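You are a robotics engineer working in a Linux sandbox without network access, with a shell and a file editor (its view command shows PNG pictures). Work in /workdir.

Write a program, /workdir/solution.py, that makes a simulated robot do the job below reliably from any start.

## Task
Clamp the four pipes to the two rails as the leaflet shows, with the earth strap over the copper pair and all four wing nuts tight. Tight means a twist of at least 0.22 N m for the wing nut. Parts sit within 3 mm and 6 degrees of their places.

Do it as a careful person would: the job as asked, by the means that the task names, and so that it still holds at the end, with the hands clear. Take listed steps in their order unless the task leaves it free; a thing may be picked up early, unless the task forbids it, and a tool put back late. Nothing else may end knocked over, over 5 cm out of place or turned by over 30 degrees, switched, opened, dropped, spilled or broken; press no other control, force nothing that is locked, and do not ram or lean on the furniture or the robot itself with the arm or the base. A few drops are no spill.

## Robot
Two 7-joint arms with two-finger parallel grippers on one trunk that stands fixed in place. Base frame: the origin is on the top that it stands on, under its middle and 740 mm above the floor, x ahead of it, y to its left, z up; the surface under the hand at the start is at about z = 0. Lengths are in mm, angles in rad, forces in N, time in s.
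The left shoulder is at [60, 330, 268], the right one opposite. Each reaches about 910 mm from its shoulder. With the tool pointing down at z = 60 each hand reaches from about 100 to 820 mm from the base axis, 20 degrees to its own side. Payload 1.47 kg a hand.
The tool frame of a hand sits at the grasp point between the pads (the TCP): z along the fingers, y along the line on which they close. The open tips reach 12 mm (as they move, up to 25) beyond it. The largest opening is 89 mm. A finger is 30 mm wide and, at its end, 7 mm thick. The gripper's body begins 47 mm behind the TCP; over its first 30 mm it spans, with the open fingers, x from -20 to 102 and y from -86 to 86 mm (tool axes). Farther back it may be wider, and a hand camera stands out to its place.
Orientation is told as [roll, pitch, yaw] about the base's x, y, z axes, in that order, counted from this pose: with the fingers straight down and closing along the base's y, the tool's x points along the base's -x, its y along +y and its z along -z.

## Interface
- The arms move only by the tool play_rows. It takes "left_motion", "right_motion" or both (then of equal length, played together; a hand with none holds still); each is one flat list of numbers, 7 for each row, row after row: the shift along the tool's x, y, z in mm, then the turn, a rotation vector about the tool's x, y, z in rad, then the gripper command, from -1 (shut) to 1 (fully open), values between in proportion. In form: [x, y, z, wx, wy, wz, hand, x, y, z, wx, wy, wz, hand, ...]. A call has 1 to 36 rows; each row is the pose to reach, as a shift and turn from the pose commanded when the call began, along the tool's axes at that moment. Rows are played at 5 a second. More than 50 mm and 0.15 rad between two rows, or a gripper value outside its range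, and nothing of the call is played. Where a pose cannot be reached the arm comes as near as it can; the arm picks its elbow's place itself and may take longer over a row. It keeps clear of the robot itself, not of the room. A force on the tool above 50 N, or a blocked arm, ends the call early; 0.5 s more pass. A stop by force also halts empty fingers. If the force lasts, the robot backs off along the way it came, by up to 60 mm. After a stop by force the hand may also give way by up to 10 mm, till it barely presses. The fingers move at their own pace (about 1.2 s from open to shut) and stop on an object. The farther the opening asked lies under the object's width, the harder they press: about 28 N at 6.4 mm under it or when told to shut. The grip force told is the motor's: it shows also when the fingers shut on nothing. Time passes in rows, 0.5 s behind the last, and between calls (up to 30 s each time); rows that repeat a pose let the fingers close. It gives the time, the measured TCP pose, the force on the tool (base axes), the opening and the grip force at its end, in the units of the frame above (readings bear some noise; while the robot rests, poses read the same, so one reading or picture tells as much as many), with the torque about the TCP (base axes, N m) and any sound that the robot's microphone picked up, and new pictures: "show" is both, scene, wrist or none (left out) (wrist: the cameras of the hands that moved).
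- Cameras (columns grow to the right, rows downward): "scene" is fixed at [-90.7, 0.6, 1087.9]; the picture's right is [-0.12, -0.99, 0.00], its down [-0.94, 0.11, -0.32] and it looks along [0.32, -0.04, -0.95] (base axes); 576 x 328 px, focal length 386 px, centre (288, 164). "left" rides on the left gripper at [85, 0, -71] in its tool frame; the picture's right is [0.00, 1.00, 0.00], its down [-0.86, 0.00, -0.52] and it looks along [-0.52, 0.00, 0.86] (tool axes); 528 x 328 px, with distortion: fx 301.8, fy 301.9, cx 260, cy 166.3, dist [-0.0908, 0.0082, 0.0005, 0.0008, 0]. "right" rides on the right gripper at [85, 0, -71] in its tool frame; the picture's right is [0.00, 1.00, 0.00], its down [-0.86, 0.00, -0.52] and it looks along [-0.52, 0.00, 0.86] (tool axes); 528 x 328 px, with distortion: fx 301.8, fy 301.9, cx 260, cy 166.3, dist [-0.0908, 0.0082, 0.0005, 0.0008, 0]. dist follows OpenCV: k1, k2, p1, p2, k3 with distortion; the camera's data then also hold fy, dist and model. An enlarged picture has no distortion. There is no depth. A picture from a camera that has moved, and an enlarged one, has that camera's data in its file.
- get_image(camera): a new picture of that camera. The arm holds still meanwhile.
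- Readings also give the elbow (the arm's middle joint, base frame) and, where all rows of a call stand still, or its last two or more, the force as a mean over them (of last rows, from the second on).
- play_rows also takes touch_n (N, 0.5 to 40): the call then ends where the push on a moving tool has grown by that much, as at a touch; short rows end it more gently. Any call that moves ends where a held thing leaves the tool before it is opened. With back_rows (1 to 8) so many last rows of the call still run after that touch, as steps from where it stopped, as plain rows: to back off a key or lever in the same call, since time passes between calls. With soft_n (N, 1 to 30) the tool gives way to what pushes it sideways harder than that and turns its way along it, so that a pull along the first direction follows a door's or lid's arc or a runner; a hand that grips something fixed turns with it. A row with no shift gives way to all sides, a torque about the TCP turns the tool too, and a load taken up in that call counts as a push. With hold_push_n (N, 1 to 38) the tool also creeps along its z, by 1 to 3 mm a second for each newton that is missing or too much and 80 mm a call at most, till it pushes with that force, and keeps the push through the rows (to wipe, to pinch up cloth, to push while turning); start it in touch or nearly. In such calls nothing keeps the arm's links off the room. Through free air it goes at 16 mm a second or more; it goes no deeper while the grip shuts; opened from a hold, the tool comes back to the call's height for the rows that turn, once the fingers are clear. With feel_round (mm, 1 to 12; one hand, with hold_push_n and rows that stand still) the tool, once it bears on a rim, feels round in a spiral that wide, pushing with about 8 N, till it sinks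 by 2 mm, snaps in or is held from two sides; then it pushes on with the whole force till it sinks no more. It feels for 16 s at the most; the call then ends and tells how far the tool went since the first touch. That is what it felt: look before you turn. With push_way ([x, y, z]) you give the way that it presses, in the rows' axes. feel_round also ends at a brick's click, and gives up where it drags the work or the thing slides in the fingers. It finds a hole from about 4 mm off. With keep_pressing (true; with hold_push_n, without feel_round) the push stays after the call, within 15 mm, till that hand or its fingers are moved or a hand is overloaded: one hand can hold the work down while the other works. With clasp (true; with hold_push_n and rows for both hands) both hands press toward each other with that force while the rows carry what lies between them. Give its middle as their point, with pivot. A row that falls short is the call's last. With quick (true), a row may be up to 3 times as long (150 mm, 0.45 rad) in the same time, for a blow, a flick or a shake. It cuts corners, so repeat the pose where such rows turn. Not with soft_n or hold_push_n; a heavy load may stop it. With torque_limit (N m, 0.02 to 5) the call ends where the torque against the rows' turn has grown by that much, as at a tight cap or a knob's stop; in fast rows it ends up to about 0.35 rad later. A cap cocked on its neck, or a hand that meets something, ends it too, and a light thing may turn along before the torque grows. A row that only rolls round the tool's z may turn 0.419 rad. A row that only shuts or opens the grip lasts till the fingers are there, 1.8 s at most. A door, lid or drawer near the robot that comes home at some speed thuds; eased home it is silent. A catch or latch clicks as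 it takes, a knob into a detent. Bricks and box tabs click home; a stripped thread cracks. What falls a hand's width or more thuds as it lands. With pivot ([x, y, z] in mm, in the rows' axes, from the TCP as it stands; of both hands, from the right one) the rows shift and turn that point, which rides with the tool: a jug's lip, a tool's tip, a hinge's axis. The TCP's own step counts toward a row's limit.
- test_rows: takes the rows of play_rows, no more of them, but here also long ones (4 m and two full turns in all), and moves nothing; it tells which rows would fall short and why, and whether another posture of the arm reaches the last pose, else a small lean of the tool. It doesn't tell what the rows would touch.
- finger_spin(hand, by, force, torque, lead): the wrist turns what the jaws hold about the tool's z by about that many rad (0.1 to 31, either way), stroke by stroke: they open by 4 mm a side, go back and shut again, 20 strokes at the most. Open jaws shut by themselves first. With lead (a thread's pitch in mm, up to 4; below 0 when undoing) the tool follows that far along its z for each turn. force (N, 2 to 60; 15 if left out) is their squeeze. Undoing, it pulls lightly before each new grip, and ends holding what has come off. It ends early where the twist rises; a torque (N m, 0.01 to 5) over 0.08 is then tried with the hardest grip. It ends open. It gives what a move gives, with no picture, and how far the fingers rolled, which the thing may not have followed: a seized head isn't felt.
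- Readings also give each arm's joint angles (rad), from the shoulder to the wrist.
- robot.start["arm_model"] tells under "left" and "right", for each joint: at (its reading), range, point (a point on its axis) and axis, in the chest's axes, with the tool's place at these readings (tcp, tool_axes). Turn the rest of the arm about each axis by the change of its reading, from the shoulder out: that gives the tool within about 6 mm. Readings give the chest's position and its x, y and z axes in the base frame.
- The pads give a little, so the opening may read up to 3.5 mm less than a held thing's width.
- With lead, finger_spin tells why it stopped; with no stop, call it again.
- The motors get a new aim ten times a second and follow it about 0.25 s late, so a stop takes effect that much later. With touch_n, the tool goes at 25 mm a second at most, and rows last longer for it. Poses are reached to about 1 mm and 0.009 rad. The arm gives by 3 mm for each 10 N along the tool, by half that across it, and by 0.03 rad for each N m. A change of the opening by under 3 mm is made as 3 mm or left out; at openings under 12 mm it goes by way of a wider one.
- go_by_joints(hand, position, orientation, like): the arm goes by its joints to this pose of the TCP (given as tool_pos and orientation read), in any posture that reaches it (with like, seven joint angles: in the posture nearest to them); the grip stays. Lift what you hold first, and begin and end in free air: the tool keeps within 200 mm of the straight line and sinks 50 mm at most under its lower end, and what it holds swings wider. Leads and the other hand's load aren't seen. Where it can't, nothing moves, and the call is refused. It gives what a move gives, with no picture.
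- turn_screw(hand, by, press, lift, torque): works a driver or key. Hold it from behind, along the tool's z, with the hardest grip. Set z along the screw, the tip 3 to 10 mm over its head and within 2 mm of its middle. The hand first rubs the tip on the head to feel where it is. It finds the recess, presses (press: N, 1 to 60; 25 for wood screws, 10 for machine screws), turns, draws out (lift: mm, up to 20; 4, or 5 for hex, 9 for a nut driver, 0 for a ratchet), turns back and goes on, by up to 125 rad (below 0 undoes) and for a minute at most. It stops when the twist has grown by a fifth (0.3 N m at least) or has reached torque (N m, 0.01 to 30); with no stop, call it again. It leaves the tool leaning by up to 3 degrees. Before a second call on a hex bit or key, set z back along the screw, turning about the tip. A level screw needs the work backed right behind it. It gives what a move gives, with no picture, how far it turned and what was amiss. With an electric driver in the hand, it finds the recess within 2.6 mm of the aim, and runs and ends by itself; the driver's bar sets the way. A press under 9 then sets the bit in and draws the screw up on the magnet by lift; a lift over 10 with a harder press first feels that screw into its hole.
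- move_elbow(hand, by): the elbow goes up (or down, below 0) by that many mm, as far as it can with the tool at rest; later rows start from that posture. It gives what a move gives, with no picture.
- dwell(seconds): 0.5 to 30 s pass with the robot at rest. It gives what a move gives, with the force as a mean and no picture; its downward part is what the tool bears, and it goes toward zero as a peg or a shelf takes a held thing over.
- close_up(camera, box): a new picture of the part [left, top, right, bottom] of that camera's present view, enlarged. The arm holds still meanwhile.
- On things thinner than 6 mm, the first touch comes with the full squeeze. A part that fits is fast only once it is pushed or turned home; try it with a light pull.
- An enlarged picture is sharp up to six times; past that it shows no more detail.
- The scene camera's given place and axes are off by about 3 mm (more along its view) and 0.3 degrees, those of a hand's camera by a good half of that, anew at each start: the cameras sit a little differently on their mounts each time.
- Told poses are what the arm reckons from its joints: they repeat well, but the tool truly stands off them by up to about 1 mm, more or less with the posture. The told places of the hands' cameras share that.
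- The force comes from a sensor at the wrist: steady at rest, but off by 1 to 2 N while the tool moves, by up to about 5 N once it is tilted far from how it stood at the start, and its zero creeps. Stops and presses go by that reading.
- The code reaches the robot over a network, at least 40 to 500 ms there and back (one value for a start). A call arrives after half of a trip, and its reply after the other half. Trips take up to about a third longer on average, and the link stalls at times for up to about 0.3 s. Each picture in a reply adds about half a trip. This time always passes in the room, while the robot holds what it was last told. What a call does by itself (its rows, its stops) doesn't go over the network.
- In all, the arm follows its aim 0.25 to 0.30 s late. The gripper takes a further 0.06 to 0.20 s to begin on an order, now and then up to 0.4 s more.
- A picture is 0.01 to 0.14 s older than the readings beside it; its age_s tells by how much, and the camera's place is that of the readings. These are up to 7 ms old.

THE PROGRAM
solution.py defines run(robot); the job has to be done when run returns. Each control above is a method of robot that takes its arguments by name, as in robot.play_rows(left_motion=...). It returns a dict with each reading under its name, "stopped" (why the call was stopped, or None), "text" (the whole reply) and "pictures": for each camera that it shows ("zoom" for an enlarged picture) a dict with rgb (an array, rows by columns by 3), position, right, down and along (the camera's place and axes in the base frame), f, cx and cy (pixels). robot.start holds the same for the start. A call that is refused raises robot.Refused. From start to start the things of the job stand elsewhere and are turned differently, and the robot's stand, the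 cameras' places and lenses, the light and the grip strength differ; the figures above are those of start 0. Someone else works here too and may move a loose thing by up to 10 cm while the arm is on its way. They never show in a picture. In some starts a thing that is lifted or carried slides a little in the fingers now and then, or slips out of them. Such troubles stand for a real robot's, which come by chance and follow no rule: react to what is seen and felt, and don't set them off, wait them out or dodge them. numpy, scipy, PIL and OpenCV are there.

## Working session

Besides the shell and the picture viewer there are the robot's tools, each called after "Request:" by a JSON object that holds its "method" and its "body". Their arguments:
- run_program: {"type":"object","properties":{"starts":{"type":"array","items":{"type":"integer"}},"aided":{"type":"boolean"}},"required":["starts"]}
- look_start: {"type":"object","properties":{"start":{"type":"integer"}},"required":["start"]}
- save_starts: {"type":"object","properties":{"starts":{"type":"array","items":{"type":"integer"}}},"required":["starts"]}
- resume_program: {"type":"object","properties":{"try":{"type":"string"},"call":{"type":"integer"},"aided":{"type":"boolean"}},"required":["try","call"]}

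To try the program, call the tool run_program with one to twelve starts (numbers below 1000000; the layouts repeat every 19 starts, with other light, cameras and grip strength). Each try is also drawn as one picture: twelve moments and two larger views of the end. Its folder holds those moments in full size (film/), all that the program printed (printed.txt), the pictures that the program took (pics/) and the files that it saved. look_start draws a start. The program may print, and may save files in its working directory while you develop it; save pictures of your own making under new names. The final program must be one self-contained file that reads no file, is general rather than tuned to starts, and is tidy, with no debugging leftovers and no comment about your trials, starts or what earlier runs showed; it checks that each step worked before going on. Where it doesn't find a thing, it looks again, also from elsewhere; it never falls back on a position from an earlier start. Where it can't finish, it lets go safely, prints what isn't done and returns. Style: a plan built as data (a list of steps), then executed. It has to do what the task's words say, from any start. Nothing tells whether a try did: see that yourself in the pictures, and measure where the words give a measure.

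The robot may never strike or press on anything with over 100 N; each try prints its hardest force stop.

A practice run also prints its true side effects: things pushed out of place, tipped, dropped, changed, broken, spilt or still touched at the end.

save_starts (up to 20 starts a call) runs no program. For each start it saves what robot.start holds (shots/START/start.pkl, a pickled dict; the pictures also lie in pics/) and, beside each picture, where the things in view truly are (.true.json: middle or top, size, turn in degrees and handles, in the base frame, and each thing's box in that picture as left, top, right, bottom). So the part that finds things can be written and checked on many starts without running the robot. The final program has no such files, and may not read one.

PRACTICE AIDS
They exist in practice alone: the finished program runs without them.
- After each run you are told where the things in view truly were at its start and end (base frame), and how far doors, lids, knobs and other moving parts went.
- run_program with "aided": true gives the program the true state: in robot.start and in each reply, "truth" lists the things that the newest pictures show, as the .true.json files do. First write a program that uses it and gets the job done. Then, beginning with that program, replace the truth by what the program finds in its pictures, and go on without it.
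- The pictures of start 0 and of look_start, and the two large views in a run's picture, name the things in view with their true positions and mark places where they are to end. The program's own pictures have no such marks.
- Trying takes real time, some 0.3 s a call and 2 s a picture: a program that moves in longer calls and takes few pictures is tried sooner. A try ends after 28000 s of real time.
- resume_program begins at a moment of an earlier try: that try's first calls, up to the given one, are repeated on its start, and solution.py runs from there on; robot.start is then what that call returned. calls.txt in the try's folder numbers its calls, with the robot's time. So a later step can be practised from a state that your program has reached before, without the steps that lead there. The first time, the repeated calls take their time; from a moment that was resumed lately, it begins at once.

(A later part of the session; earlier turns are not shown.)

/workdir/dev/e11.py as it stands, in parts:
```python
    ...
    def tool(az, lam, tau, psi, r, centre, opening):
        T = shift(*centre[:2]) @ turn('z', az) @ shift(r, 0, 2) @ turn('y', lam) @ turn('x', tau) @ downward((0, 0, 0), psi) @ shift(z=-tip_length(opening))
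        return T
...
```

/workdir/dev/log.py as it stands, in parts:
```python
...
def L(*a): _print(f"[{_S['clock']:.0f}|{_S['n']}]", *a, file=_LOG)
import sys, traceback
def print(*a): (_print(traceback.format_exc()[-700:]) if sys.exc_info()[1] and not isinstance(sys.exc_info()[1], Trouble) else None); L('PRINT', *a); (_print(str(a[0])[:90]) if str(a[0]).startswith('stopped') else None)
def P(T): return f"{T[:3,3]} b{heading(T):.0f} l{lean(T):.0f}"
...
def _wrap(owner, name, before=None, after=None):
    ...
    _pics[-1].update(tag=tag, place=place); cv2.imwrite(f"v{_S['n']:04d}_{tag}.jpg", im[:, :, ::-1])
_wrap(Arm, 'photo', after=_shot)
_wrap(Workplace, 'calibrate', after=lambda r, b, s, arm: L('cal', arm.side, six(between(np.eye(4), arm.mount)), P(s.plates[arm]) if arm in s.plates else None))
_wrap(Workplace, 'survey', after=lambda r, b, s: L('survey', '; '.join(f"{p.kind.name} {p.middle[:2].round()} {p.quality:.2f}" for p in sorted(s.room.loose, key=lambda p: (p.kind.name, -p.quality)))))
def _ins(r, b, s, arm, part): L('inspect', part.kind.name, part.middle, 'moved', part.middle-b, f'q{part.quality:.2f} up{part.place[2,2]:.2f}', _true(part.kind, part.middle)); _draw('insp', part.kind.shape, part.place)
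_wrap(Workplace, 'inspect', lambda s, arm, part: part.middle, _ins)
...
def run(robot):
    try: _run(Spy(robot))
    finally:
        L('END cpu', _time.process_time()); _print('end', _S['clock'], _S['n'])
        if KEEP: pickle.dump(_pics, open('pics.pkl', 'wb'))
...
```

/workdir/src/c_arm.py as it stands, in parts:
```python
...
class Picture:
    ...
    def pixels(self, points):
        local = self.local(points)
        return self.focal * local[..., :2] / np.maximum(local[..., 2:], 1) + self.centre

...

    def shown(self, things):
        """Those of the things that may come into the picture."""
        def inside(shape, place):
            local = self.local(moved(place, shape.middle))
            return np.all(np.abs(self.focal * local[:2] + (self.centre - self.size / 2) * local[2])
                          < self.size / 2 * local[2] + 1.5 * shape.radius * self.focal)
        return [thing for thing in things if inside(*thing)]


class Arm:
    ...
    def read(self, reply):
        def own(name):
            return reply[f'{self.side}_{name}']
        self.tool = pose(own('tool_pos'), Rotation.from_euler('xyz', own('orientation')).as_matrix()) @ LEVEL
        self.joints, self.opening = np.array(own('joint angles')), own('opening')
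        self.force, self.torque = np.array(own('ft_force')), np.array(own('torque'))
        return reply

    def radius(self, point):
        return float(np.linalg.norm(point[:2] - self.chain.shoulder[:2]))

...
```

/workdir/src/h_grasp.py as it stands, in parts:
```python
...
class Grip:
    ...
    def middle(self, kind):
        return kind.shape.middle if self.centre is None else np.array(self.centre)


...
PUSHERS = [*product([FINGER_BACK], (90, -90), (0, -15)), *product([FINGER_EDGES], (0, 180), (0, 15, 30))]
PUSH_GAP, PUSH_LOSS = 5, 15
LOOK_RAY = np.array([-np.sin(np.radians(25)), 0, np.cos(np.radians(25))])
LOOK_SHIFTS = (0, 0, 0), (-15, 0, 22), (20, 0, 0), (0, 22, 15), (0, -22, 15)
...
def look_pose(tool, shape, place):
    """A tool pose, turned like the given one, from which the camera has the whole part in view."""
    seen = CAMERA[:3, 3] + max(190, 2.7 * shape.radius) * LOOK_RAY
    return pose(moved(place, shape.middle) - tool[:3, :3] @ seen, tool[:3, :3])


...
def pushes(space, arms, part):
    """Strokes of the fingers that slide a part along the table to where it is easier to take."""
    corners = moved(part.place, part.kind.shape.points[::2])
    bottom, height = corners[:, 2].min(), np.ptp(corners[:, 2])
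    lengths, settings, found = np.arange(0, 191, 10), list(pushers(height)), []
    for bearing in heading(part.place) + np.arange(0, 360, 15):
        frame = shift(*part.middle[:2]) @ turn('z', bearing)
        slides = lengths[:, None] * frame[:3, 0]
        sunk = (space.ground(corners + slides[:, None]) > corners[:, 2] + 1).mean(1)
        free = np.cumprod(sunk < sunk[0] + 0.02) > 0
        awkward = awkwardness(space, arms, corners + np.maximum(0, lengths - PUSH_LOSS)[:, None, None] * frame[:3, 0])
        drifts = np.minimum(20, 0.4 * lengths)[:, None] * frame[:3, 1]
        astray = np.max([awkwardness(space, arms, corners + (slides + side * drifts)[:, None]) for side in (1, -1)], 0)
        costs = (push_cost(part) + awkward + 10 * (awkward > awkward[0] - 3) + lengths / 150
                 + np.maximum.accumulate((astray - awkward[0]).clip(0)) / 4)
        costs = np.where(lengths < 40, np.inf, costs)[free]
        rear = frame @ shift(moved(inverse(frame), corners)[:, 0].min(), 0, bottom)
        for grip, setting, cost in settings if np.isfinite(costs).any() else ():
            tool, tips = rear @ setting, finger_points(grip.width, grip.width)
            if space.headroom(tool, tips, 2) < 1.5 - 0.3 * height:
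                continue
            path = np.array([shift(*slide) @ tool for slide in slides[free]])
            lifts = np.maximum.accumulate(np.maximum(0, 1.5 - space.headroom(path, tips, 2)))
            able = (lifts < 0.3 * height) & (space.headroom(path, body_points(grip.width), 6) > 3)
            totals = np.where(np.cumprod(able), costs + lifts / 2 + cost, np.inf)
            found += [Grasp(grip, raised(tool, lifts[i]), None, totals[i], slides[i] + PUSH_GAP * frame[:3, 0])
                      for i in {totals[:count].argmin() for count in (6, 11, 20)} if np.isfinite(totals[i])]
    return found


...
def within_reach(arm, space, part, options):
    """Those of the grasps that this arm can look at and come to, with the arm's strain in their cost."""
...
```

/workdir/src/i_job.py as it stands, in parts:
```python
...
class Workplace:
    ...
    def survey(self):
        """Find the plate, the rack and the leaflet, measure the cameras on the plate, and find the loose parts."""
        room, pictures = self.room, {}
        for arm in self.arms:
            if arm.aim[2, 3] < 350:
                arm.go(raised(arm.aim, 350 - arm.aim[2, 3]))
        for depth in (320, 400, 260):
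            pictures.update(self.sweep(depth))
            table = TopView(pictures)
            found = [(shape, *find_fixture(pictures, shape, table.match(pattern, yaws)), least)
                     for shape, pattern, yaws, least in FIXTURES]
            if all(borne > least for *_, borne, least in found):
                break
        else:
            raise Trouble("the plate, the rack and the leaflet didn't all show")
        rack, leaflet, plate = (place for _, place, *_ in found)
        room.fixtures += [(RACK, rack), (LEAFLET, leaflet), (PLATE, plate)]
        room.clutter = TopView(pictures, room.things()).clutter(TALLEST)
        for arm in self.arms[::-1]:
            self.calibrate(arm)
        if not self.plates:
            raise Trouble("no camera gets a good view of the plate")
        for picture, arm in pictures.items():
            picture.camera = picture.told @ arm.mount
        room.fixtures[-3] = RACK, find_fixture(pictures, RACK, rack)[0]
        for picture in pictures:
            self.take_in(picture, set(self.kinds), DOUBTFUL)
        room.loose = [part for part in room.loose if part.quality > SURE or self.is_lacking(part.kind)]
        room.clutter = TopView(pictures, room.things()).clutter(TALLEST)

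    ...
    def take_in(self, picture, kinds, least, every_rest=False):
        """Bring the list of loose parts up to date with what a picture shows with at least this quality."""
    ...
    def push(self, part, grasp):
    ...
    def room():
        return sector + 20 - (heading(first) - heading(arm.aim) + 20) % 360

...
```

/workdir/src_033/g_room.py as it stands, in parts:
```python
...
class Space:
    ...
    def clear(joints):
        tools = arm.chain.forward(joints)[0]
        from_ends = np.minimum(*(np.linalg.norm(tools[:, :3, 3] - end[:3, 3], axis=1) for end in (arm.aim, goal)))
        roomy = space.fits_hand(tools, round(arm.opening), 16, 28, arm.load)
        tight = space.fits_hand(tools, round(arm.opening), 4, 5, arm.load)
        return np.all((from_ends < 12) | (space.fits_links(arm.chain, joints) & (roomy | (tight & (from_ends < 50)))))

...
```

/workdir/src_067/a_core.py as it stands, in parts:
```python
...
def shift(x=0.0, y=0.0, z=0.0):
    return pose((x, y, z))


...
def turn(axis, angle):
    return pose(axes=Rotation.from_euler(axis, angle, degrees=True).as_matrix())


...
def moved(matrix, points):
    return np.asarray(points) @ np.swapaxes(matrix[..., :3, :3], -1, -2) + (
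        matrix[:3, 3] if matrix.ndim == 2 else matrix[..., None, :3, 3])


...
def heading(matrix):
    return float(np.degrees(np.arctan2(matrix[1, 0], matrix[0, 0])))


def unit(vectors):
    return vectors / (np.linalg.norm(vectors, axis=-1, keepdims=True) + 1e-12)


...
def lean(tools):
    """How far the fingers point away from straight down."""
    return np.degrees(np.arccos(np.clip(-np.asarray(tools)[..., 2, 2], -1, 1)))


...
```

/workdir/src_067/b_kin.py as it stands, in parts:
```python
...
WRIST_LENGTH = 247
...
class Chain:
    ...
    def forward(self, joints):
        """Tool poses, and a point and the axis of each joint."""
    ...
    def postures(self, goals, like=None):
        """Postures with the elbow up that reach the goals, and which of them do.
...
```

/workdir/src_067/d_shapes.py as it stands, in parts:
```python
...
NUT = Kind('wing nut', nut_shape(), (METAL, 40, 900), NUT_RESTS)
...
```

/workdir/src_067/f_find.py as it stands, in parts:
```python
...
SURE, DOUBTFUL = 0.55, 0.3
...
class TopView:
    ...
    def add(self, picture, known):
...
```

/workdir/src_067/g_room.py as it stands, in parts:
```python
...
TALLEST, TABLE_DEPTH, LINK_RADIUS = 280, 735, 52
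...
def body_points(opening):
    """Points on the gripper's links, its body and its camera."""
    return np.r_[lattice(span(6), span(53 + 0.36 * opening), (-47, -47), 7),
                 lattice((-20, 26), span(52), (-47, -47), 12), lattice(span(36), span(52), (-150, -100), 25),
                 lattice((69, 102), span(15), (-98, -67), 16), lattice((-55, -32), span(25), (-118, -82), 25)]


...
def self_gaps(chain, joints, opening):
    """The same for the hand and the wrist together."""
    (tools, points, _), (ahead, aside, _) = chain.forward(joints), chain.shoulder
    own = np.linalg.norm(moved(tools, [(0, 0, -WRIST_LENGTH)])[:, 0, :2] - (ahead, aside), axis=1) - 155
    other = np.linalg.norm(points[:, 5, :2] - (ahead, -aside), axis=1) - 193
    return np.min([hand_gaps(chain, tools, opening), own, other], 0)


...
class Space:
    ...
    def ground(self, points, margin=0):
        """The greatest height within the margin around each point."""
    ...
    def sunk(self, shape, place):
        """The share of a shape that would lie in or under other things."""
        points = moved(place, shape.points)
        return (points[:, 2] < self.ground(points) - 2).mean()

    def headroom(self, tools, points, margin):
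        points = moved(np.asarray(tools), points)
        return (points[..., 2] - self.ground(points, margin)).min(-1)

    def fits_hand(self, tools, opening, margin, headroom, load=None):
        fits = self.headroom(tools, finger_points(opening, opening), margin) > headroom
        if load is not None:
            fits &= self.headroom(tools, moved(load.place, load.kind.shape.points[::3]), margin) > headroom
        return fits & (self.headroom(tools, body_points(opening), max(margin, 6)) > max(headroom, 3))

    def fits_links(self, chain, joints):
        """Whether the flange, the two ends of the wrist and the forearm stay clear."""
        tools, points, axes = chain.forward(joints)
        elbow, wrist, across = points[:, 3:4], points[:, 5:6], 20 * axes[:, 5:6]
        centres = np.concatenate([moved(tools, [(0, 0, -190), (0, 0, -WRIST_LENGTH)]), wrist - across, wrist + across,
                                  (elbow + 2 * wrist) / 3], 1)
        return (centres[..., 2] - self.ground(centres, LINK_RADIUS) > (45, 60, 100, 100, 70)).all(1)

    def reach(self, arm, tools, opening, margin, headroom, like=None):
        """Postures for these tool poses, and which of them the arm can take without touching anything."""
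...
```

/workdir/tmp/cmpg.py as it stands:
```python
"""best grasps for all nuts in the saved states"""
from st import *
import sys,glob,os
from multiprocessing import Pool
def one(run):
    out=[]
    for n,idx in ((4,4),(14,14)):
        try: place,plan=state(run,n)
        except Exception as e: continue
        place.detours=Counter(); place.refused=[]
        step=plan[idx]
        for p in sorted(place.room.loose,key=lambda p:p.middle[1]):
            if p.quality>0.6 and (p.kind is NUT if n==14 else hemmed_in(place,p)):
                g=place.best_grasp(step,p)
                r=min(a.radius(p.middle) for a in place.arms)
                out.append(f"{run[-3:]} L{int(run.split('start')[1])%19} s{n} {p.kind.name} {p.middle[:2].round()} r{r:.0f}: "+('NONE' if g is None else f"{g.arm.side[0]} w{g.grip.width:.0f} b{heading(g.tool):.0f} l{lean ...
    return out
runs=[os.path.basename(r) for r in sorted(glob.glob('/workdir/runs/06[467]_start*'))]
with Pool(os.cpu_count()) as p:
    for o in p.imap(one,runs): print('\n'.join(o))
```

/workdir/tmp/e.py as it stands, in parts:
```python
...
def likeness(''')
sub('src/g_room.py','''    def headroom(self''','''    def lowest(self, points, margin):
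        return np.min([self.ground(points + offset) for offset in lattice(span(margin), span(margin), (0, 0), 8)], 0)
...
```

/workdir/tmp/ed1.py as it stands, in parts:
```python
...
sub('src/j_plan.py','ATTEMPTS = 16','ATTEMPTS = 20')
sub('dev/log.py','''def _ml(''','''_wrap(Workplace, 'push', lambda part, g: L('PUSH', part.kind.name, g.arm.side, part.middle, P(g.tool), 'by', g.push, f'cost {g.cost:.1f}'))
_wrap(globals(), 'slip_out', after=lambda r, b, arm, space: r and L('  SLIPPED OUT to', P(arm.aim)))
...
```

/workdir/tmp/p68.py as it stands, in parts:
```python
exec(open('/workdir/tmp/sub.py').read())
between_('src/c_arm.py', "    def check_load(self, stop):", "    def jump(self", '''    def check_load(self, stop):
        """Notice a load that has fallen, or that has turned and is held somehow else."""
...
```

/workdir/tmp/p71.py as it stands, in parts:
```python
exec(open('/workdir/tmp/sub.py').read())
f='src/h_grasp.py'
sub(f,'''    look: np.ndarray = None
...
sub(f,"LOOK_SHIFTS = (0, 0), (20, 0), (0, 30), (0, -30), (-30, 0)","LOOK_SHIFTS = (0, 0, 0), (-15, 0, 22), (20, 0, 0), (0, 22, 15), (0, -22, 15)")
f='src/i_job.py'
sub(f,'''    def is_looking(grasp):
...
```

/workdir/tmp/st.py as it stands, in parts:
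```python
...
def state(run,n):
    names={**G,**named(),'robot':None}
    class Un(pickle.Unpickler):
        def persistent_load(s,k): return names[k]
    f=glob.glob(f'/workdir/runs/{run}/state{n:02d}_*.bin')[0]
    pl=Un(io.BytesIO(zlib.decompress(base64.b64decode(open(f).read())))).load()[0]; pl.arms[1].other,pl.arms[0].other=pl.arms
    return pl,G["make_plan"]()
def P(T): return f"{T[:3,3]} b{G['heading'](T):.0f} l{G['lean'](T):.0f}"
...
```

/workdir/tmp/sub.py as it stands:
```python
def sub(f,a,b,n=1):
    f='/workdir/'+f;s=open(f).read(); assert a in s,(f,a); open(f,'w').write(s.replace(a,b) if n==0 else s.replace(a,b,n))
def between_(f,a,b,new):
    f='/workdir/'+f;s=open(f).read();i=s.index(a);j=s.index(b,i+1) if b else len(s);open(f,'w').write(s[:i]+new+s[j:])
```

```bash
cd /workdir && cat > tmp/p72.py <<'EOF'
exec(open('/workdir/tmp/sub.py').read())
f='src/h_grasp.py'
sub(f,"        free = np.cumprod(sunk < sunk[0] + 0.02) > 0\n","        free = np.cumprod((sunk < sunk[0] + 0.02) & (slides[:, 0] >= min(0, NEAR_EDGE - part.middle[0]))) > 0\n")
sub(f,"PUSH_GAP, PUSH_LOSS = 5, 15\n","PUSH_GAP, PUSH_LOSS, NEAR_EDGE = 5, 15, 10\n")
sub('dev/log.py',"import sys, traceback\n","import sys, traceback, faulthandler, resource\nfaulthandler.enable(file=_LOG)\n")
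sub('dev/log.py',"L('END cpu', _time.process_time())","L('END cpu', _time.process_time(), 'rss', resource.getrusage(resource.RUSAGE_SELF).ru_maxrss//1000)")
sub('dev/log.py',"_wrap(Arm, 'photo', after=_shot)\n","_wrap(Arm, 'photo', after=_shot)\n_wrap(Workplace, 'take_in', lambda *a, **k: MEM and L('rss', resource.getrusage(resource.RUSAGE_SELF).ru_maxrss//1000, round(_time.process_time())))\nMEM = True\n")
EOF
python3 tmp/p72.py; tmp/mk.sh log e22; ls -la --time-style=full-iso runs/068_start157/pics | tail -3; ls -ld --time-style=full-iso runs/068_*; cat src/f_find.py | sed -n 1,232p
```

```text
2658 solution.py
-rw-r--r-- 1 agent agent 214487 1970-01-01 00:00:00.000000000 +0000 069_zoom.png
-rw-r--r-- 1 agent agent    198 1970-01-01 00:00:00.000000000 +0000 071_zoom.json
-rw-r--r-- 1 agent agent 212213 1970-01-01 00:00:00.000000000 +0000 071_zoom.png
drwxr-xr-x 4 agent agent 4096 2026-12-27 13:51:31.849525405 +0000 runs/068_start152
drwxr-xr-x 4 agent agent 4096 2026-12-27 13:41:39.801500433 +0000 runs/068_start153
drwxr-xr-x 4 agent agent 4096 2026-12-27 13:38:53.009493398 +0000 runs/068_start156
drwxr-xr-x 4 agent agent 4096 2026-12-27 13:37:45.433490548 +0000 runs/068_start157
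drwxr-xr-x 4 agent agent 4096 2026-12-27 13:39:21.413494596 +0000 runs/068_start160
drwxr-xr-x 4 agent agent 4096 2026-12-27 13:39:02.581493802 +0000 runs/068_start161
drwxr-xr-x 4 agent agent 4096 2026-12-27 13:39:00.085493697 +0000 runs/068_start165
drwxr-xr-x 4 agent agent 4096 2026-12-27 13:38:48.125493192 +0000 runs/068_start170
drwxr-xr-x 4 agent agent 4096 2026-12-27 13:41:13.529499325 +0000 runs/068_start171
drwxr-xr-x 4 agent agent 4096 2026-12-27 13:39:42.065495467 +0000 runs/068_start179
drwxr-xr-x 4 agent agent 4096 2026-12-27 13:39:29.205494925 +0000 runs/068_start190
drwxr-xr-x 4 agent agent 4096 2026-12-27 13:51:53.481526317 +0000 runs/068_start209
# ---------------------------------------------------------------------------------------------
# Finding things
# ---------------------------------------------------------------------------------------------


def colours(picture):
    """The paint that each pixel shows, and its brightness beside that of the mat around it."""
    if not hasattr(picture, 'paints'):
        red, green, blue = np.moveaxis(np.log(cv2.GaussianBlur(picture.rgb.astype(np.float32), (0, 0), 1) + 6), 2, 0)
        warm, cool = red - green, blue - green
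        likely = (0.6 * warm + 0.4 * cool < -0.085) & (np.abs(warm + 0.22) < 0.15) & (np.abs(cool + 0.08) < 0.13)
        if likely.mean() > 0.05:
            warm, cool = warm - np.median(warm[likely]) - 0.21, cool - np.median(cool[likely]) - 0.08
        near = cv2.GaussianBlur(cv2.resize(np.dstack([green * likely, likely]).astype(np.float32), None,
                                           fx=0.125, fy=0.125, interpolation=cv2.INTER_AREA), (0, 0), 4)
        overall = np.median(green[likely] if likely.any() else green)
        picture.brightness = green - cv2.resize((near[..., 0] + 0.01 * overall) / (near[..., 1] + 0.01), picture.size)
        needed = np.interp(picture.brightness, (-0.45, -0.2, 0.2, 0.4, 0.6), (0.1, 0.075, 0.075, 0.11, 0.2))
        picture.paints = np.select(
            [(cool > 0.22) & (warm < -0.08), (warm > 0.65) & (cool > -0.24), (cool < -0.6) & (warm < 0.15),
             (warm > 0.08) & (cool < -0.2), -0.6 * warm - 0.4 * cool > needed, picture.brightness < -0.15],
            [BLUE, RED, YELLOW, COPPER, MAT, DARK], METAL).astype(np.uint8)
    return picture.paints


def grown(mask, pixels):
    size = 2 * int(round(abs(pixels))) + 1
    change = cv2.dilate if pixels > 0 else cv2.erode
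    return change(mask.astype(np.uint8), cv2.getStructuringElement(cv2.MORPH_ELLIPSE, (size, size))) > 0


def edge_distances(picture):
    """For eight directions, the distance from each pixel to the nearest edge that faces that way."""
    if not hasattr(picture, 'distances'):
        xx, xy, yy = np.moveaxis(edge_tensor(picture), 2, 0)
        angle, size = 0.5 * np.arctan2(2 * xy, xx - yy), np.minimum(np.sqrt(xx + yy) / picture.grain, 300) * 100
        edges = cv2.Canny((size * np.cos(angle)).astype(np.int16), (size * np.sin(angle)).astype(np.int16),
                          250, 450, L2gradient=True) > 0
        picture.distances = np.array([
            cv2.distanceTransform((~(edges & (np.abs(np.sin(angle - i * np.pi / 8)) < 0.36))).astype(np.uint8),
                                  cv2.DIST_L2, 3) for i in range(8)])
    return picture.distances


def templates(picture, shape, places, count):
    """So many outline points of the shape in each pose, and which way their edges face in the picture."""
    shown = shape.facing(moved(np.linalg.inv(places), picture.eye[None])[:, 0]) * shape.weights
    picks = np.array([np.searchsorted(row, (np.arange(count) + 0.5) / count * row[-1]) for row in np.cumsum(shown, 1)])
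    points = moved(places, shape.points[picks])
    normals = image_normals(picture, points, shape.tangents[picks] @ places[:, :3, :3].transpose(0, 2, 1))
    return points, np.round(np.arctan2(normals[..., 1], normals[..., 0]) * 8 / np.pi).astype(int) % 8


def search(picture, shape, places, radius, count=2):
    """Slide the poses over the table by up to radius; the few that lie best on the picture's edges."""
    places, maps = np.array(places), edge_distances(picture)
    points, sectors = templates(picture, shape, places, 70)
    middles = moved(places, shape.middle[None])[:, 0]
    scale = picture.focal / picture.local(middles)[:, 2].mean()
    step = max(1.0, shape.radius / 30, 1 / scale)
    offsets = np.array([(x, y, 0) for x, y in product(np.arange(-radius, radius + 0.01, step), repeat=2)])
    slides = picture.pixels(middles[:, None] + offsets) - picture.pixels(middles)[:, None]
    pixels = np.clip(picture.pixels(points)[:, None] + slides[:, :, None] + 0.5, 0, picture.size - 1).astype(np.int32)
    scores = np.maximum(0, 1 - maps[sectors[:, None], pixels[..., 1], pixels[..., 0]] / (2.2 * step * scale)).mean(2)
    best = []
    for _ in range(count):
        i, j = np.unravel_index(scores.argmax(), scores.shape)
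        best.append(shift(*offsets[j]) @ places[i])
        scores[np.einsum('nij,ij->n', places[:, :3, :3], places[i, :3, :3]) > 2.9] = -1
    return best


HEAP_REACH = 60


def search_heap(pictures, kind, spot, space):
    """Poses, in any turn and at any height around the spot, that lie best on the edges in several pictures."""
    shape, spacing = kind.shape, np.clip(340 / kind.shape.radius, 3.5, 18)
    step = np.clip(shape.radius / 20, 1.7, 4)
    angles = list(product(np.arange(0, 360, 18 if kind not in PIPES else 360), 1.4 * spacing * np.arange(-3, 4),
                          np.arange(0, 180, spacing)))
    turns = np.array([pose(axes=axes) for axes in Rotation.from_euler('xyz', angles, degrees=True).as_matrix()])
    turns = turns @ shift(*-shape.middle)
    half, rim, thin = int(HEAP_REACH / step), int(1.3 * shape.radius / step), (shape.high - shape.low).min() / 2
    line = step * np.arange(-half - rim, half + rim + 1)
    grid = spot + np.dstack([*np.meshgrid(line, line, indexing='ij'), np.zeros((len(line),) * 2)])
    inner, stencils, found = grid[rim:-rim, rim:-rim], [], []
    for picture in pictures:
        points, sectors = templates(picture, shape, shift(*spot) @ turns, 42)
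        cells = np.round((picture.at_height(picture.pixels(points), spot[2]) - spot)[..., :2] / step).astype(int)
        stencils.append(np.dstack([sectors, np.clip(cells, -rim, rim) + rim]).transpose(1, 2, 0))
    for level in range(12, 100, 20):
        scores = []
        for picture, stencil in zip(pictures, stencils):
            pixels = picture.pixels(grid + (0, 0, level - spot[2]))
            gaps = np.array([sample(layer + 1, pixels) for layer in edge_distances(picture)]) - 1
            near = np.clip(6.5 - 6 * gaps * picture.local(spot)[2] / picture.focal / (1.7 * step), 0, 6) * (gaps >= 0)
            windows = np.lib.stride_tricks.sliding_window_view(near.astype(np.uint8), inner.shape[:2], (1, 2))
            scores.append(sum(windows[sector, i, j] for sector, i, j in stencil))
        for height in level + np.arange(-8, 9, 4):
            slants = [np.round((spot - p.eye)[:2] * (level - height) / (p.eye[2] - height) / step) for p in pictures]
            total = sum(np.roll(score, slant.astype(int), (1, 2)).astype(np.int16) for score, slant in zip(scores, slants))
            best = total.max(0) * (height > space.lowest(inner, 24) + thin - 6) * (
                height < space.ground(inner, 0.8 * shape.radius) + thin + 14)
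            for i, j in np.argwhere((best == cv2.dilate(best.astype(np.int16), np.ones((7, 7)))) & (best > 0)):
                found.append((best[i, j], shift(*inner[i, j, :2], height) @ turns[total[:, i, j].argmax()]))
    return [place for _, place in sorted(found, key=lambda option: -option[0])]


def likeness(picture, shape, place, others=()):
    """How well the colours inside and around the shape's outline agree with it, from 0 to 1."""
    paints, faces = colours(picture), shape.draw(picture, place)
    scale = picture.focal / picture.local(moved(place, shape.middle))[2]
    known = np.zeros(faces.shape, bool)
    for other in (fingers(picture), *others):
        known |= picture.cover(*other) >= 0
    inside = grown(faces >= 0, -max(1, 0.7 * scale)) & (picture.cover(*fingers(picture)) < 0)
    around = grown(faces >= 0, 2 + 4 * scale) & ~grown(faces >= 0, 2 + scale) & ~known
    if not inside.any():
        return 0.0
    credit = np.eye(8)
    credit[METAL, [DARK, MAT]], credit[DARK, [METAL, MAT]], credit[BLUE, DARK] = (0.5, 0.3), (0.6, 0.3), 0.3
    credit[OTHER, [DARK, METAL]], credit[YELLOW, MAT] = 1, 1
    normals, ray = shape.normals @ place[:3, :3].T, unit(moved(place, shape.middle) - picture.eye)
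    mirrors_mat = (shape.paints == METAL) & (ray[2] - 2 * (normals @ ray) * normals[:, 2] < -0.1)
    credits = np.where(mirrors_mat[:, None], np.maximum(credit[METAL], 0.9 * np.isin(range(8), (MAT, DARK))),
                       credit[shape.paints])
    spill = np.isin(paints[around], shape.paints).sum() / (around.sum() + 20)
    framed = picture.contains(picture.pixels(moved(place, shape.points)), 2).mean()
    return float(credits[faces[inside], paints[inside]].mean() * (1 - spill) * framed)


SURE, DOUBTFUL = 0.55, 0.3


@dataclass(eq=False)
class Sighting:
    kind: Kind
    place: np.ndarray
    quality: float
    perched: bool = False

    @property
    def middle(self):
        return moved(self.place, self.kind.shape.middle)

    def reaches(self, other, margin):
        """Whether it comes within the margin of the box around the other."""
        points, shape = moved(inverse(other.place) @ self.place, self.kind.shape.points), other.kind.shape
        return np.all((points > shape.low - margin) & (points < shape.high + margin), 1).any()

    def clashes(self, other):
        """Whether only one of the two sightings is to be believed."""
        margin = 8 if (self.quality > SURE) != (other.quality > SURE) else -4
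        return np.linalg.norm(self.middle - other.middle) < 18 or self.reaches(other, margin) or other.reaches(self, margin)


def sight(picture, kind, spot, radius, rests, others=()):
    """The best match of a kind whose anchor lies near the spot, which is a point on the ground."""
    anchor = kind.shape.middle if kind.anchor is None else kind.anchor
    found = []
    for index in rests:
        rest = kind.resting(index)
        rest = shift(*-moved(rest, anchor)[:2]) @ rest
        yaws = np.arange(0, 360, np.clip(200 / kind.shape.radius, 2, 8))
        if kind.anchor is None and abs(rest[2, 2]) > 0.99:
            yaws = yaws[yaws < 180]
        for start in search(picture, kind.shape, [shift(*spot) @ turn('z', yaw) @ rest for yaw in yaws], radius):
            place, borne = fit([picture], kind.shape, start, (5, 5, 0.3, 0.3, 0.3, 5), 2.0, others=others)
            found.append(Sighting(kind, place, borne * likeness(picture, kind.shape, place, others)))
    return max(found, key=lambda sighting: sighting.quality)


def sight_perched(pictures, kind, spot, room):
    """The best match of a kind that lies anyhow on or between other things, from pictures taken from several sides."""
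    shape, space, others = kind.shape, room.space(), pictures[0].shown(room.things())

    def refit(place):
        for _ in range(2):
            place, borne = fit(pictures, shape, place, (3, 3, 3, 12, 12, 12), 3, others=others)
        alike = np.mean([likeness(picture, shape, place, others) for picture in pictures])
        return Sighting(kind, place, borne * min(1, alike / 0.6) * (space.sunk(shape, place) < 0.25), perched=True)
    starts = [start for start in search_heap(pictures, kind, spot, space) if space.sunk(shape, start) < 0.4]
    best = max(map(refit, starts[:16] or [shift(*spot)]), key=lambda sighting: sighting.quality)
    tipped = [best.place @ shift(*shape.middle) @ turn(axis, angle / shape.radius) @ shift(*-shape.middle)
              for axis, angle in product('xyz', (-450, 450))]
    return max([best, *map(refit, tipped)], key=lambda sighting: sighting.quality)


def patches(picture, paint, others):
    """Pixel and area (mm2) of each patch of that paint which lies free and isn't one of the other things."""
    paints = colours(picture)
    known, mask = np.zeros(paints.shape, bool), paints == paint
    for shape, place in others:
        covered = picture.cover(shape, place) >= 0
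        known |= covered
        if paint in shape.paints or (paint in (DARK, METAL) and shape is not RACK):
            mask &= ~grown(covered, 1)
    mask = grown(grown(mask, -1), 1)
    count, labels, boxes, middles = cv2.connectedComponentsWithStats(mask.astype(np.uint8))
    for i in range(1, count):
        ray = picture.rays(middles[i])
        if ray[2] > -0.3 or boxes[i, 4] < 12:
            continue
        size = (12 - picture.eye[2]) / ray[2] / picture.focal
        around = grown(labels == i, 12 / size) & ~grown(labels == i, 4 / size)
        if ((paints == MAT) | known)[around].mean() > 0.3:
            yield middles[i], boxes[i, 4] * size ** 2 / -ray[2]


class TopView:
    """What the pictures show of the table, as seen from straight above."""
    CELL, CORNER, CELLS = 4, np.array([-120, -1100]), (225, 550)

    def __init__(self, pictures, known=()):
        self.shares, self.brightness = np.zeros((*self.CELLS, 8), np.float32), np.zeros(self.CELLS, np.float32)
        self.bare = np.zeros(self.CELLS, bool)
        for picture in pictures:
            self.add(picture, known)

    def add(self, picture, known):
        rows, columns = np.indices(self.CELLS)
        points = np.dstack([rows * self.CELL + self.CORNER[0], columns * self.CELL + self.CORNER[1], 0 * rows])
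        pixels = np.round(picture.pixels(points)).astype(int)
        seen = picture.contains(pixels) & (picture.local(points)[..., 2] > 0)
        u, v = pixels[seen].T
        weight = unit(picture.eye - points[seen])[:, 2] ** 12
        self.shares[rows[seen], columns[seen], colours(picture)[v, u]] += weight
        self.brightness[seen] += weight * picture.brightness[v, u]
        covered = sum((picture.cover(*thing) >= 0 for thing in picture.shown(known)), colours(picture) == MAT)
        self.bare[seen] |= covered[v, u]
```

Request:
{"method": "run_program", "body": {"starts": [157]}}

```text
start 157: the program ran to its end; ended at 195 s after 112 calls; force stops 0; side effects: none; picture: runs/069_start157/film.png
truly, at the start (base frame, mm): small clamp saddle middle [94.0, 88.0, 11.0], turned 179.0 degrees; small clamp top middle [143.0, -34.0, 11.0], turned -49.0 degrees; hot copper pipe middle [340.0, 303.0, 17.0], turned -90.0 degrees; small clamp saddle middle [238.0, -129.0, 11.0], turned -36.0 degrees; small clamp top middle [614.0, -203.0, 11.0], turned -65.0 degrees; cold copper pipe middle [340.0, 353.0, 17.0], turned -90.0 degrees; large clamp saddle middle [103.0, -153.0, 14.0], turned -60.0 degrees; large clamp top middle [380.0, -107.0, 13.0], turned 170.0 degrees; waste pipe middle [340.0, 408.0, 22.0], turned -90.0 degrees; large clamp saddle middle [251.0, -381.0, 14.0], turned -97.0 degrees; large clamp top middle [406.0, -324.0, 13.0], turned 108.0 degrees; waste pipe middle [340.0, 469.0, 22.0], turned -90.0 degrees; earth strap middle [150.0, 248.0, 10.0], turned -4.0 degrees; wing nut middle [35.0, 176.0, 7.0], turned -54.0 degrees; wing nut middle [135.0, 175.0, 7.0], turned 30.0 degrees; wing nut middle [447.0,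 4.0, 7.0], turned -2.0 degrees
truly, at the end (base frame, mm): small clamp saddle middle [94.0, 88.0, 11.0], turned 179.0 degrees; small clamp top middle [143.0, -34.0, 11.0], turned -49.0 degrees; hot copper pipe middle [340.0, 303.0, 17.0], turned -90.0 degrees; small clamp saddle middle [238.0, -129.0, 11.0], turned -36.0 degrees; small clamp top middle [614.0, -203.0, 11.0], turned -65.0 degrees; cold copper pipe middle [340.0, 353.0, 17.0], turned -90.0 degrees; large clamp saddle middle [103.0, -153.0, 14.0], turned -60.0 degrees; large clamp top middle [380.0, -107.0, 13.0], turned 170.0 degrees; waste pipe middle [340.0, 408.0, 22.0], turned -90.0 degrees; large clamp saddle middle [251.0, -381.0, 14.0], turned -97.0 degrees; large clamp top middle [406.0, -324.0, 13.0], turned 108.0 degrees; waste pipe middle [340.0, 469.0, 22.0], turned -90.0 degrees; earth strap middle [560.0, -371.0, 10.0], turned -90.0 degrees; wing nut middle [332.0, 619.0, 6.0], turned 126.0 degrees; wing nut middle [35.0, 176.0, 7.0], turned -54.0 degrees; wing nut middle [136.0, 175.0, 7.0], turned 30.0 degrees
RESULT earth strap [149. 248.] 0 63
RESULT wing nut [ 81. 416.] 0 36
end 194.4 105
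```

```bash
cd /workdir && grep rss runs/069_start157/log.txt | awk '{printf "%s/%s ", $(NF-1), $NF}'; echo; tail -1 runs/069_start157/log.txt; tail -qn1 runs/06[4-8]_start*/log.txt | awk '{printf "%s ", $NF}' | cut -c1-900; ls -d runs/*start{7,19,23}; ls -ld --time-style=full-iso runs/068_start1*/log.txt
```

```text
245/9 357/9 362/10 362/10 362/11 383/11 383/11 383/12 383/12 383/12 383/12 402/12 402/12 412/13 418/14 418/14 418/15 447/16 447/16 449/17 rss/457 
[194|105] END cpu 22.511138258 rss 457
103.571355265 143.630717974 118.306823686 98.151552688 84.920943602 130.597588135 89.73522459 105.554802646 97.026735402 121.897574124 9.323335104 104.500342112 77.2532733 88.848987517 90.326893911 87.301623194 1495.27642941 86.989752513 87.874596343 90.277265155 99.714408568 1069.568956784 352.020772952 67.559464648 28.376563393 l180 35.206342477 30.124221368 28.55454663 30.86286142 86.909105202 38.719503277 42.404906472 364.342486073 
runs/019_start19
runs/022_start7
runs/038_start7
runs/040_start7
runs/042_start7
runs/057_start7
runs/060_start19
runs/060_start23
runs/061_start19
runs/061_start23
-rw-r--r-- 1 agent agent 8419 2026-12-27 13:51:12.697524597 +0000 runs/068_start152/log.txt
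-rw-r--r-- 1 agent agent 8121 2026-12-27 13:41:29.665500006 +0000 runs/068_start153/log.txt
-rw-r--r-- 1 agent agent 1593 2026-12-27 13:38:47.521493167 +0000 runs/068_start156/log.txt
-rw-r--r-- 1 agent agent  155 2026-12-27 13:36:36.727973317 +0000 runs/068_start157/log.txt
-rw-r--r-- 1 agent agent 3162 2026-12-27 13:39:12.009494200 +0000 runs/068_start160/log.txt
-rw-r--r-- 1 agent agent 1865 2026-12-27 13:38:57.449604619 +0000 runs/068_start161/log.txt
-rw-r--r-- 1 agent agent 1425 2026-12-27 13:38:54.477493460 +0000 runs/068_start165/log.txt
-rw-r--r-- 1 agent agent 1450 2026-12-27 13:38:42.265492945 +0000 runs/068_start170/log.txt
-rw-r--r-- 1 agent agent 3711 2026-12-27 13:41:06.606889579 +0000 runs/068_start171/log.txt
-rw-r--r-- 1 agent agent 3166 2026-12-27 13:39:32.649495070 +0000 runs/068_start179/log.txt
-rw-r--r-- 1 agent agent 3238 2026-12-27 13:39:23.037494665 +0000 runs/068_start190/log.txt
```

```bash
cd /workdir && cat > tmp/p73.py <<'EOF'
exec(open('/workdir/tmp/sub.py').read())
f='src/f_find.py'
between_(f,"    pixels = np.clip(picture.pixels(points)[:, None] + slides","    best = []",'''    scores = np.zeros(slides.shape[:2])
    for i, outline_pixels in enumerate(picture.pixels(points)):
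        u, v = np.clip(outline_pixels + slides[i, :, None] + 0.5, 0, picture.size - 1).astype(int).T
        scores[i] = np.maximum(0, 1 - maps[sectors[i, :, None], v, u] / (2.2 * step * scale)).mean(0)
''')
sub(f,'''        self.bare[seen] |= covered[v, u]
''','''        self.bare[seen] |= covered[v, u]
        picture.forget()
''')
sub('src/c_arm.py','''    def shown(self, things):
''','''    def forget(self):
        """Free the memory of what has been worked out from the picture."""
        self.covers.clear()
        for name in ('tensor', 'distances'):
            vars(self).pop(name, None)

    def shown(self, things):
''')
sub('src/i_job.py','''            self.take_in(picture, set(self.kinds), DOUBTFUL)
''','''            self.take_in(picture, set(self.kinds), DOUBTFUL)
            picture.forget()
''')
EOF
python3 tmp/p73.py; cat tmp/sv.py | head -50
```

```text
"""offline survey replay"""
from st import *
import re
def load(run,noise=None):
    ps=pics(run); t=open(f'/workdir/runs/{run}/log.txt').read()
    nr=int(re.search(r'\|(\d+)\] cal right',t)[1]); nl=int(re.search(r'\|(\d+)\] cal left',t)[1])
    ps=[p for p in ps if p['n']<=nl]
    def mk(p):
        q=Picture(p['pic'],p['opening'])
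        if noise: q.told=q.camera=q.told@noise[p['side']]
        q.side=p['side']; return q
    f0=ps[0]['pic']['f']
    sweep=[mk(p) for p in ps if abs(p['pic']['f']-f0)<5]
    cal={s:[mk(p) for p in ps if abs(p['pic']['f']-f0)>=5 and p['side']==s] for s in ('right','left')}
    return sweep,cal
def workplace():
    class Fake: start=pickle.load(open(f'/workdir/shots/0/start.pkl','rb'))
    return Workplace(Fake,[st.kind for st in make_plan() if st.fetch])
def six(T): v=between(np.eye(4),T); return np.r_[v[:3],np.degrees(v[3:])].round(2).tolist()
import os
STARTS=sorted(int(f[:-4]) for f in os.listdir('/workdir/tmp/svs'))
def loads(s,noise=None):
    ps=pickle.load(open(f'/workdir/tmp/svs/{s}.pkl','rb'))
    def mk(p):
        q=Picture(p['pic'],p['opening'])
        if noise: q.told=q.camera=q.told@noise[p['side']]
        q.side=p['side']; return q
    f0=ps[0]['pic']['f']
    return [mk(p) for p in ps if abs(p['pic']['f']-f0)<5],{s:[mk(p) for p in ps if abs(p['pic']['f']-f0)>=5 and p['side']==s] for s in ('right','left')}
PLATE_AT={0:(340,-10),1:(340,190),2:(340,190),3:(340,-10),4:(340,190),5:(340,90),6:(290,-260),7:(340,90),8:(340,-110),9:(340,190),10:(340,-60),11:(340,190),12:(340,-110),13:(340,190),14:(340,-210),15:(340,-410),16:(340,-310),17:(340,-410),18:(340,-210)}
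```

```bash
cd /workdir/tmp && cat > t152h.py <<'EOF'
from st import *
place,plan=state('068_start209',0)
part=[p for p in place.room.loose if p.kind is NUT and p.middle[1]<-200 and p.middle[0]<60][0]
print(part.middle,heading(part.place))
arm=place.arms[1]
space=place.room.space(without=part)
def links(j):
    tools, points, axes = arm.chain.forward(j)
    elbow, wrist, across = points[:, 3:4], points[:, 5:6], 20 * axes[:, 5:6]
    c=np.concatenate([moved(tools, [(0, 0, -190), (0, 0, -WRIST_LENGTH)]), wrist - across, wrist + across,(elbow + 2 * wrist) / 3], 1)[0]
    return ''.join(map(str,(c[:,2]-space.ground(c,52)>(45,60,100,100,70)).astype(int))), c[4].round(), round(arm.radius(c[4]))
for xy in ((29.8,-237.9),(28,-237.8),(27.4,-236.6)):
  p=replace(part,place=shift(*(xy-part.middle[:2]))@part.place)
  sts=sorted(pushes(space,place.arms,p),key=lambda s:s.cost)
  seen=set()
  for o in sts:
    key=round(heading(o.tool)),round(lean(o.tool)),o.grip.width
    b=np.degrees(np.arctan2(o.push[1],o.push[0]))
    if key not in seen and 20<b<45 and 29<lean(o.tool)<35 and o.grip.width==0 and np.linalg.norm(o.push)>100:
        seen.add(key)
        t=o.tool[None]; j,r=arm.chain.postures(t); look=look_pose(o.tool,NUT.shape,p.place); jl,_=arm.chain.postures(look,j)
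        print(P(o.tool),f'{b:.0f} {o.cost:.1f}',r[0],j[0].round(2).tolist(),self_gaps(arm.chain,j,0).round(0),links(j),'look',self_gaps(arm.chain,jl,0).round(0),links(jl)[0],len(within_reach(arm,space,p,[o])))
  print()
EOF
python3 t152h.py
```

```text
[  28.7 -237.5    6.8] 114.89364866616764
[  -0.1 -246.7   30.3] b115 l30 25 24.4 True [2.1, -0.36, 0.0, 3.07, 0.06, 0.95, 0.05] [5.] ('11110', array([  15., -254.,  375.]), 88) look [15.] 10111 0
[  -2.9 -249.7   31.1] b106 l33 25 25.2 True [2.33, -0.29, 0.0, 3.03, -0.06, 0.98, 0.45] [4.] ('11111', array([ -12., -255.,  374.]), 104) look [16.] 11111 0

[  -1.9 -246.6   30.3] b115 l30 25 24.6 True [2.11, -0.36, 0.0, 3.07, 0.07, 0.95, 0.05] [6.] ('11110', array([  14., -253.,  375.]), 89) look [16.] 10111 0
[  -4.7 -249.6   31.1] b106 l33 25 25.4 True [2.34, -0.28, 0.0, 3.02, -0.06, 0.98, 0.45] [5.] ('11111', array([ -13., -254.,  374.]), 106) look [17.] 11111 0

[  -2.5 -245.4   30.3] b115 l30 25 24.5 True [2.11, -0.35, 0.0, 3.06, 0.07, 0.95, 0.05] [7.] ('11110', array([  13., -252.,  375.]), 91) look [17.] 10111 0
[  -5.3 -248.4   31.1] b106 l33 25 25.2 True [2.34, -0.28, 0.0, 3.02, -0.06, 0.98, 0.45] [6.] ('11111', array([ -14., -253.,  374.]), 107) look [18.] 11111 0
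```

```bash
cd /workdir/tmp && cat >> t152h.py <<'EOF'
print('----')
for o in sts:
    if round(heading(o.tool))==106 and round(lean(o.tool))==33:
        t=o.tool[None]; j,able=space.reach(arm,t,0,0,.5)
        e=shift(*o.push)@t; je,ok=space.reach(arm,e,0,0,.5,j)
        look=look_pose(o.tool,NUT.shape,p.place)
        print(P(o.tool),o.push,able,[space.fits_hand(t@shift(z=-b),0,0,.5)[0] for b in (12,30,55)],ok,[space.reach(arm,look@shift(*s),0,6,8,j)[1][0] for s in LOOK_SHIFTS],space.headroom(t,body_points(0),6))
EOF
python3 t152h.py | sed -n '/----/,$p'
```

```text
----
[  -5.3 -248.4   31.1] b106 l33 [113.4  52.6   0. ] [ True] [np.True_, np.True_, np.True_] [False] [np.True_, np.False_, np.True_, np.True_, np.True_] [34.]
[  -7.  -244.7   31.1] b106 l33 [113.4  52.6   0. ] [ True] [np.True_, np.True_, np.True_] [ True] [np.True_, np.False_, np.True_, np.True_, np.True_] [34.]
[  -5.3 -248.4   31.1] b106 l33 [95.2 44.2  0. ] [ True] [np.True_, np.True_, np.True_] [False] [np.True_, np.False_, np.True_, np.True_, np.True_] [34.]
[  -7.  -244.7   31.1] b106 l33 [95.2 44.2  0. ] [ True] [np.True_, np.True_, np.True_] [False] [np.True_, np.False_, np.True_, np.True_, np.True_] [34.]
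[  -5.3 -248.4   31.1] b106 l33 [49.9 23.2  0. ] [ True] [np.True_, np.True_, np.True_] [False] [np.True_, np.False_, np.True_, np.True_, np.True_] [34.]
[  -7.  -244.7   31.1] b106 l33 [49.9 23.2  0. ] [ True] [np.True_, np.True_, np.True_] [False] [np.True_, np.False_, np.True_, np.True_, np.True_] [34.]
```

```bash
cd /workdir/tmp && cat >> t152h.py <<'EOF'
print('====')
o=[o for o in sts if round(heading(o.tool))==106 and round(lean(o.tool))==33][0]
j,_=space.reach(arm,o.tool[None],0,0,.5); ax=turn('y',-12)[:3,2]
for d in range(0,200,20):
    e=shift(*unit(o.push)*d)@o.tool; je,r=arm.chain.postures(e,j)
    tools, points, axes = arm.chain.forward(je)
    elbow, wrist, across = points[:, 3:4], points[:, 5:6], 20 * axes[:, 5:6]
    c=np.concatenate([moved(tools, [(0, 0, -190), (0, 0, -WRIST_LENGTH)]), wrist - across, wrist + across,(elbow + 2 * wrist) / 3], 1)[0]
    print(d,r,je[0].round(2).tolist(),links(je),self_gaps(arm.chain,je,0).round(),(np.linalg.norm(c-np.outer(c@ax,ax),axis=1)-35).round(),c[1])
EOF
python3 t152h.py | sed -n '/====/,$p'
```

```text
====
0 [ True] [2.34, -0.28, 0.0, 3.02, -0.06, 0.98, 0.45] ('11111', array([ -14., -253.,  374.]), 107) [6.] [150. 134. 154. 184. 226.] [-107.5 -159.6  237.7]
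20 [ True] [2.25, -0.3, 0.0, 3.04, -0.12, 0.98, 0.41] ('11110', array([  -3., -251.,  374.]), 101) [4.] [138. 121. 151. 177. 227.] [ -89.4 -151.2  237.7]
40 [ True] [2.15, -0.32, 0.0, 3.05, -0.18, 0.98, 0.36] ('11110', array([   8., -249.,  374.]), 96) [5.] [128. 109. 148. 171. 228.] [ -71.2 -142.8  237.7]
60 [ True] [2.05, -0.33, 0.0, 3.06, -0.25, 0.97, 0.31] ('11110', array([  17., -247.,  373.]), 94) [9.] [120.  99. 147. 166. 229.] [ -53.1 -134.4  237.7]
80 [ True] [1.95, -0.33, 0.0, 3.06, -0.32, 0.96, 0.27] ('11110', array([  26., -243.,  373.]), 93) [15.] [114.  92. 148. 161. 229.] [ -34.9 -126.   237.7]
100 [ True] [1.84, -0.32, 0.0, 3.06, -0.38, 0.94, 0.22] ('11110', array([  35., -239.,  373.]), 95) [24.] [111.  87. 150. 158. 229.] [ -16.8 -117.5  237.7]
120 [ True] [1.74, -0.3, 0.0, 3.05, -0.45, 0.92, 0.18] ('11110', array([  43., -233.,  373.]), 98) [35.] [109.  85. 153. 157. 227.] [   1.4 -109.1  237.7]
140 [ True] [1.64, -0.28, 0.0, 3.03, -0.52, 0.89, 0.14] ('11111', array([  53., -227.,  373.]), 104) [48.] [111.  87. 157. 156. 226.] [  19.5 -100.7  237.7]
160 [ True] [1.55, -0.25, 0.0, 3.01, -0.58, 0.87, 0.11] ('11111', array([  62., -219.,  372.]), 111) [62.] [115.  91. 163. 157. 224.] [ 37.6 -92.3 237.7]
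180 [ True] [1.47, -0.22, 0.0, 2.98, -0.64, 0.85, 0.08] ('11111', array([  73., -211.,  372.]), 120) [77.] [122.  99. 170. 159. 223.] [ 55.8 -83.9 237.7]
```

```bash
cd /workdir && cat > tmp/p74.py <<'EOF'
exec(open('/workdir/tmp/sub.py').read())
f='src/g_room.py'
sub(f,'''        return (centres[..., 2] - self.ground(centres, LINK_RADIUS) > (45, 60, 100, 100, 70)).all(1)
''','''        clear = centres[..., 2] - self.ground(centres, LINK_RADIUS) > (45, 60, 100, 100, 70)
        clear[:, -1] |= (np.linalg.norm((centres[:, -1] - chain.shoulder)[:, :2], axis=1) < 110) & (centres[:, -1, 2] > 360)
        return clear.all(1)
''')
sub(f,'"""Whether the flange, the two ends of the wrist and the forearm stay clear."""','"""Whether the flange, the two ends of the wrist and the forearm, which may pass its own shoulder, stay clear."""')
sub('dev/log.py',"MEM = True","MEM = False")
EOF
python3 tmp/p74.py; cd tmp; cp cg_b.txt cg_a.txt; OMP_NUM_THREADS=1 python3 cmpg.py > cg_b.txt; diff cg_a.txt cg_b.txt | grep '^[<>]' | cut -c1-130; cd ..; tmp/mk.sh log e22
```

```text
< 133 L0 s14 wing nut [  30. -236.] r98: r w0 b108 l33 push [166.  82.] c26.1
> 133 L0 s14 wing nut [  30. -236.] r98: r w0 b131 l30 push [146. 129.] c23.6
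< 134 L1 s4 wing nut [159. 306.] r102: l w32 b33 l20 push [0 0] c30.8
> 134 L1 s4 wing nut [159. 306.] r102: l w32 b33 l30 push [0 0] c26.5
< 136 L3 s4 wing nut [309. 151.] r307: r w15 b-3 l0 push [-125.    7.] c18.5
> 136 L3 s4 wing nut [309. 151.] r307: l w15 b-3 l0 push [-125.    7.] c18.5
< 137 L4 s14 wing nut [ 77. 222.] r109: r w32 b-47 l10 push [0 0] c26.1
> 137 L4 s14 wing nut [ 77. 222.] r109: l w32 b-131 l30 push [0 0] c25.5
< 141 L8 s14 wing nut [  92. -441.] r115: r w39 b-123 l10 push [0 0] c18.2
> 141 L8 s14 wing nut [  92. -441.] r115: r w39 b-123 l30 push [0 0] c16.2
< 141 L8 s14 wing nut [ 85. -75.] r256: r w15 b47 l15 push [58. 63.] c16.3
> 141 L8 s14 wing nut [ 85. -75.] r256: r w15 b47 l0 push [58. 63.] c16.2
< 145 L12 s4 wing nut [ 173. -302.] r117: r w39 b134 l20 push [0 0] c18.0
> 145 L12 s4 wing nut [ 173. -302.] r117: r w39 b-46 l30 push [0 0] c16.5
< 148 L15 s4 wing nut [ 150. -381.] r103: r w39 b-83 l45 push [0 0] c20.0
> 148 L15 s4 wing nut [ 150. -381.] r103: r w39 b97 l30 push [0 0] c19.4
< 149 L16 s4 wing nut [ 105. -444.] r123: r w39 b-81 l10 push [0 0] c15.0
> 149 L16 s4 wing nut [ 105. -444.] r123: r w39 b-81 l20 push [0 0] c13.9
< 149 L16 s4 wing nut [ 195. -275.] r145: l w39 b-19 l10 push [0 0] c14.0
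> 149 L16 s4 wing nut [ 195. -275.] r145: r w39 b-19 l20 push [0 0] c13.4
< 150 L17 s4 wing nut [ 229. -515.] r251: r w0 b11 l15 push [  19. -103.] c18.2
< 150 L17 s4 wing nut [ 212. -298.] r155: l w39 b3 l10 push [0 0] c20.8
> 150 L17 s4 wing nut [ 229. -515.] r251: r w0 b-4 l0 push [  -8. -105.] c17.4
> 150 L17 s4 wing nut [ 212. -298.] r155: r w39 b3 l20 push [0 0] c19.9
< 152 L0 s14 wing nut [  27. -238.] r98: r w0 b132 l15 push [145. 131.] c27.4
> 152 L0 s14 wing nut [  27. -238.] r98: r w0 b117 l30 push [174.  89.] c25.6
2670 solution.py
```

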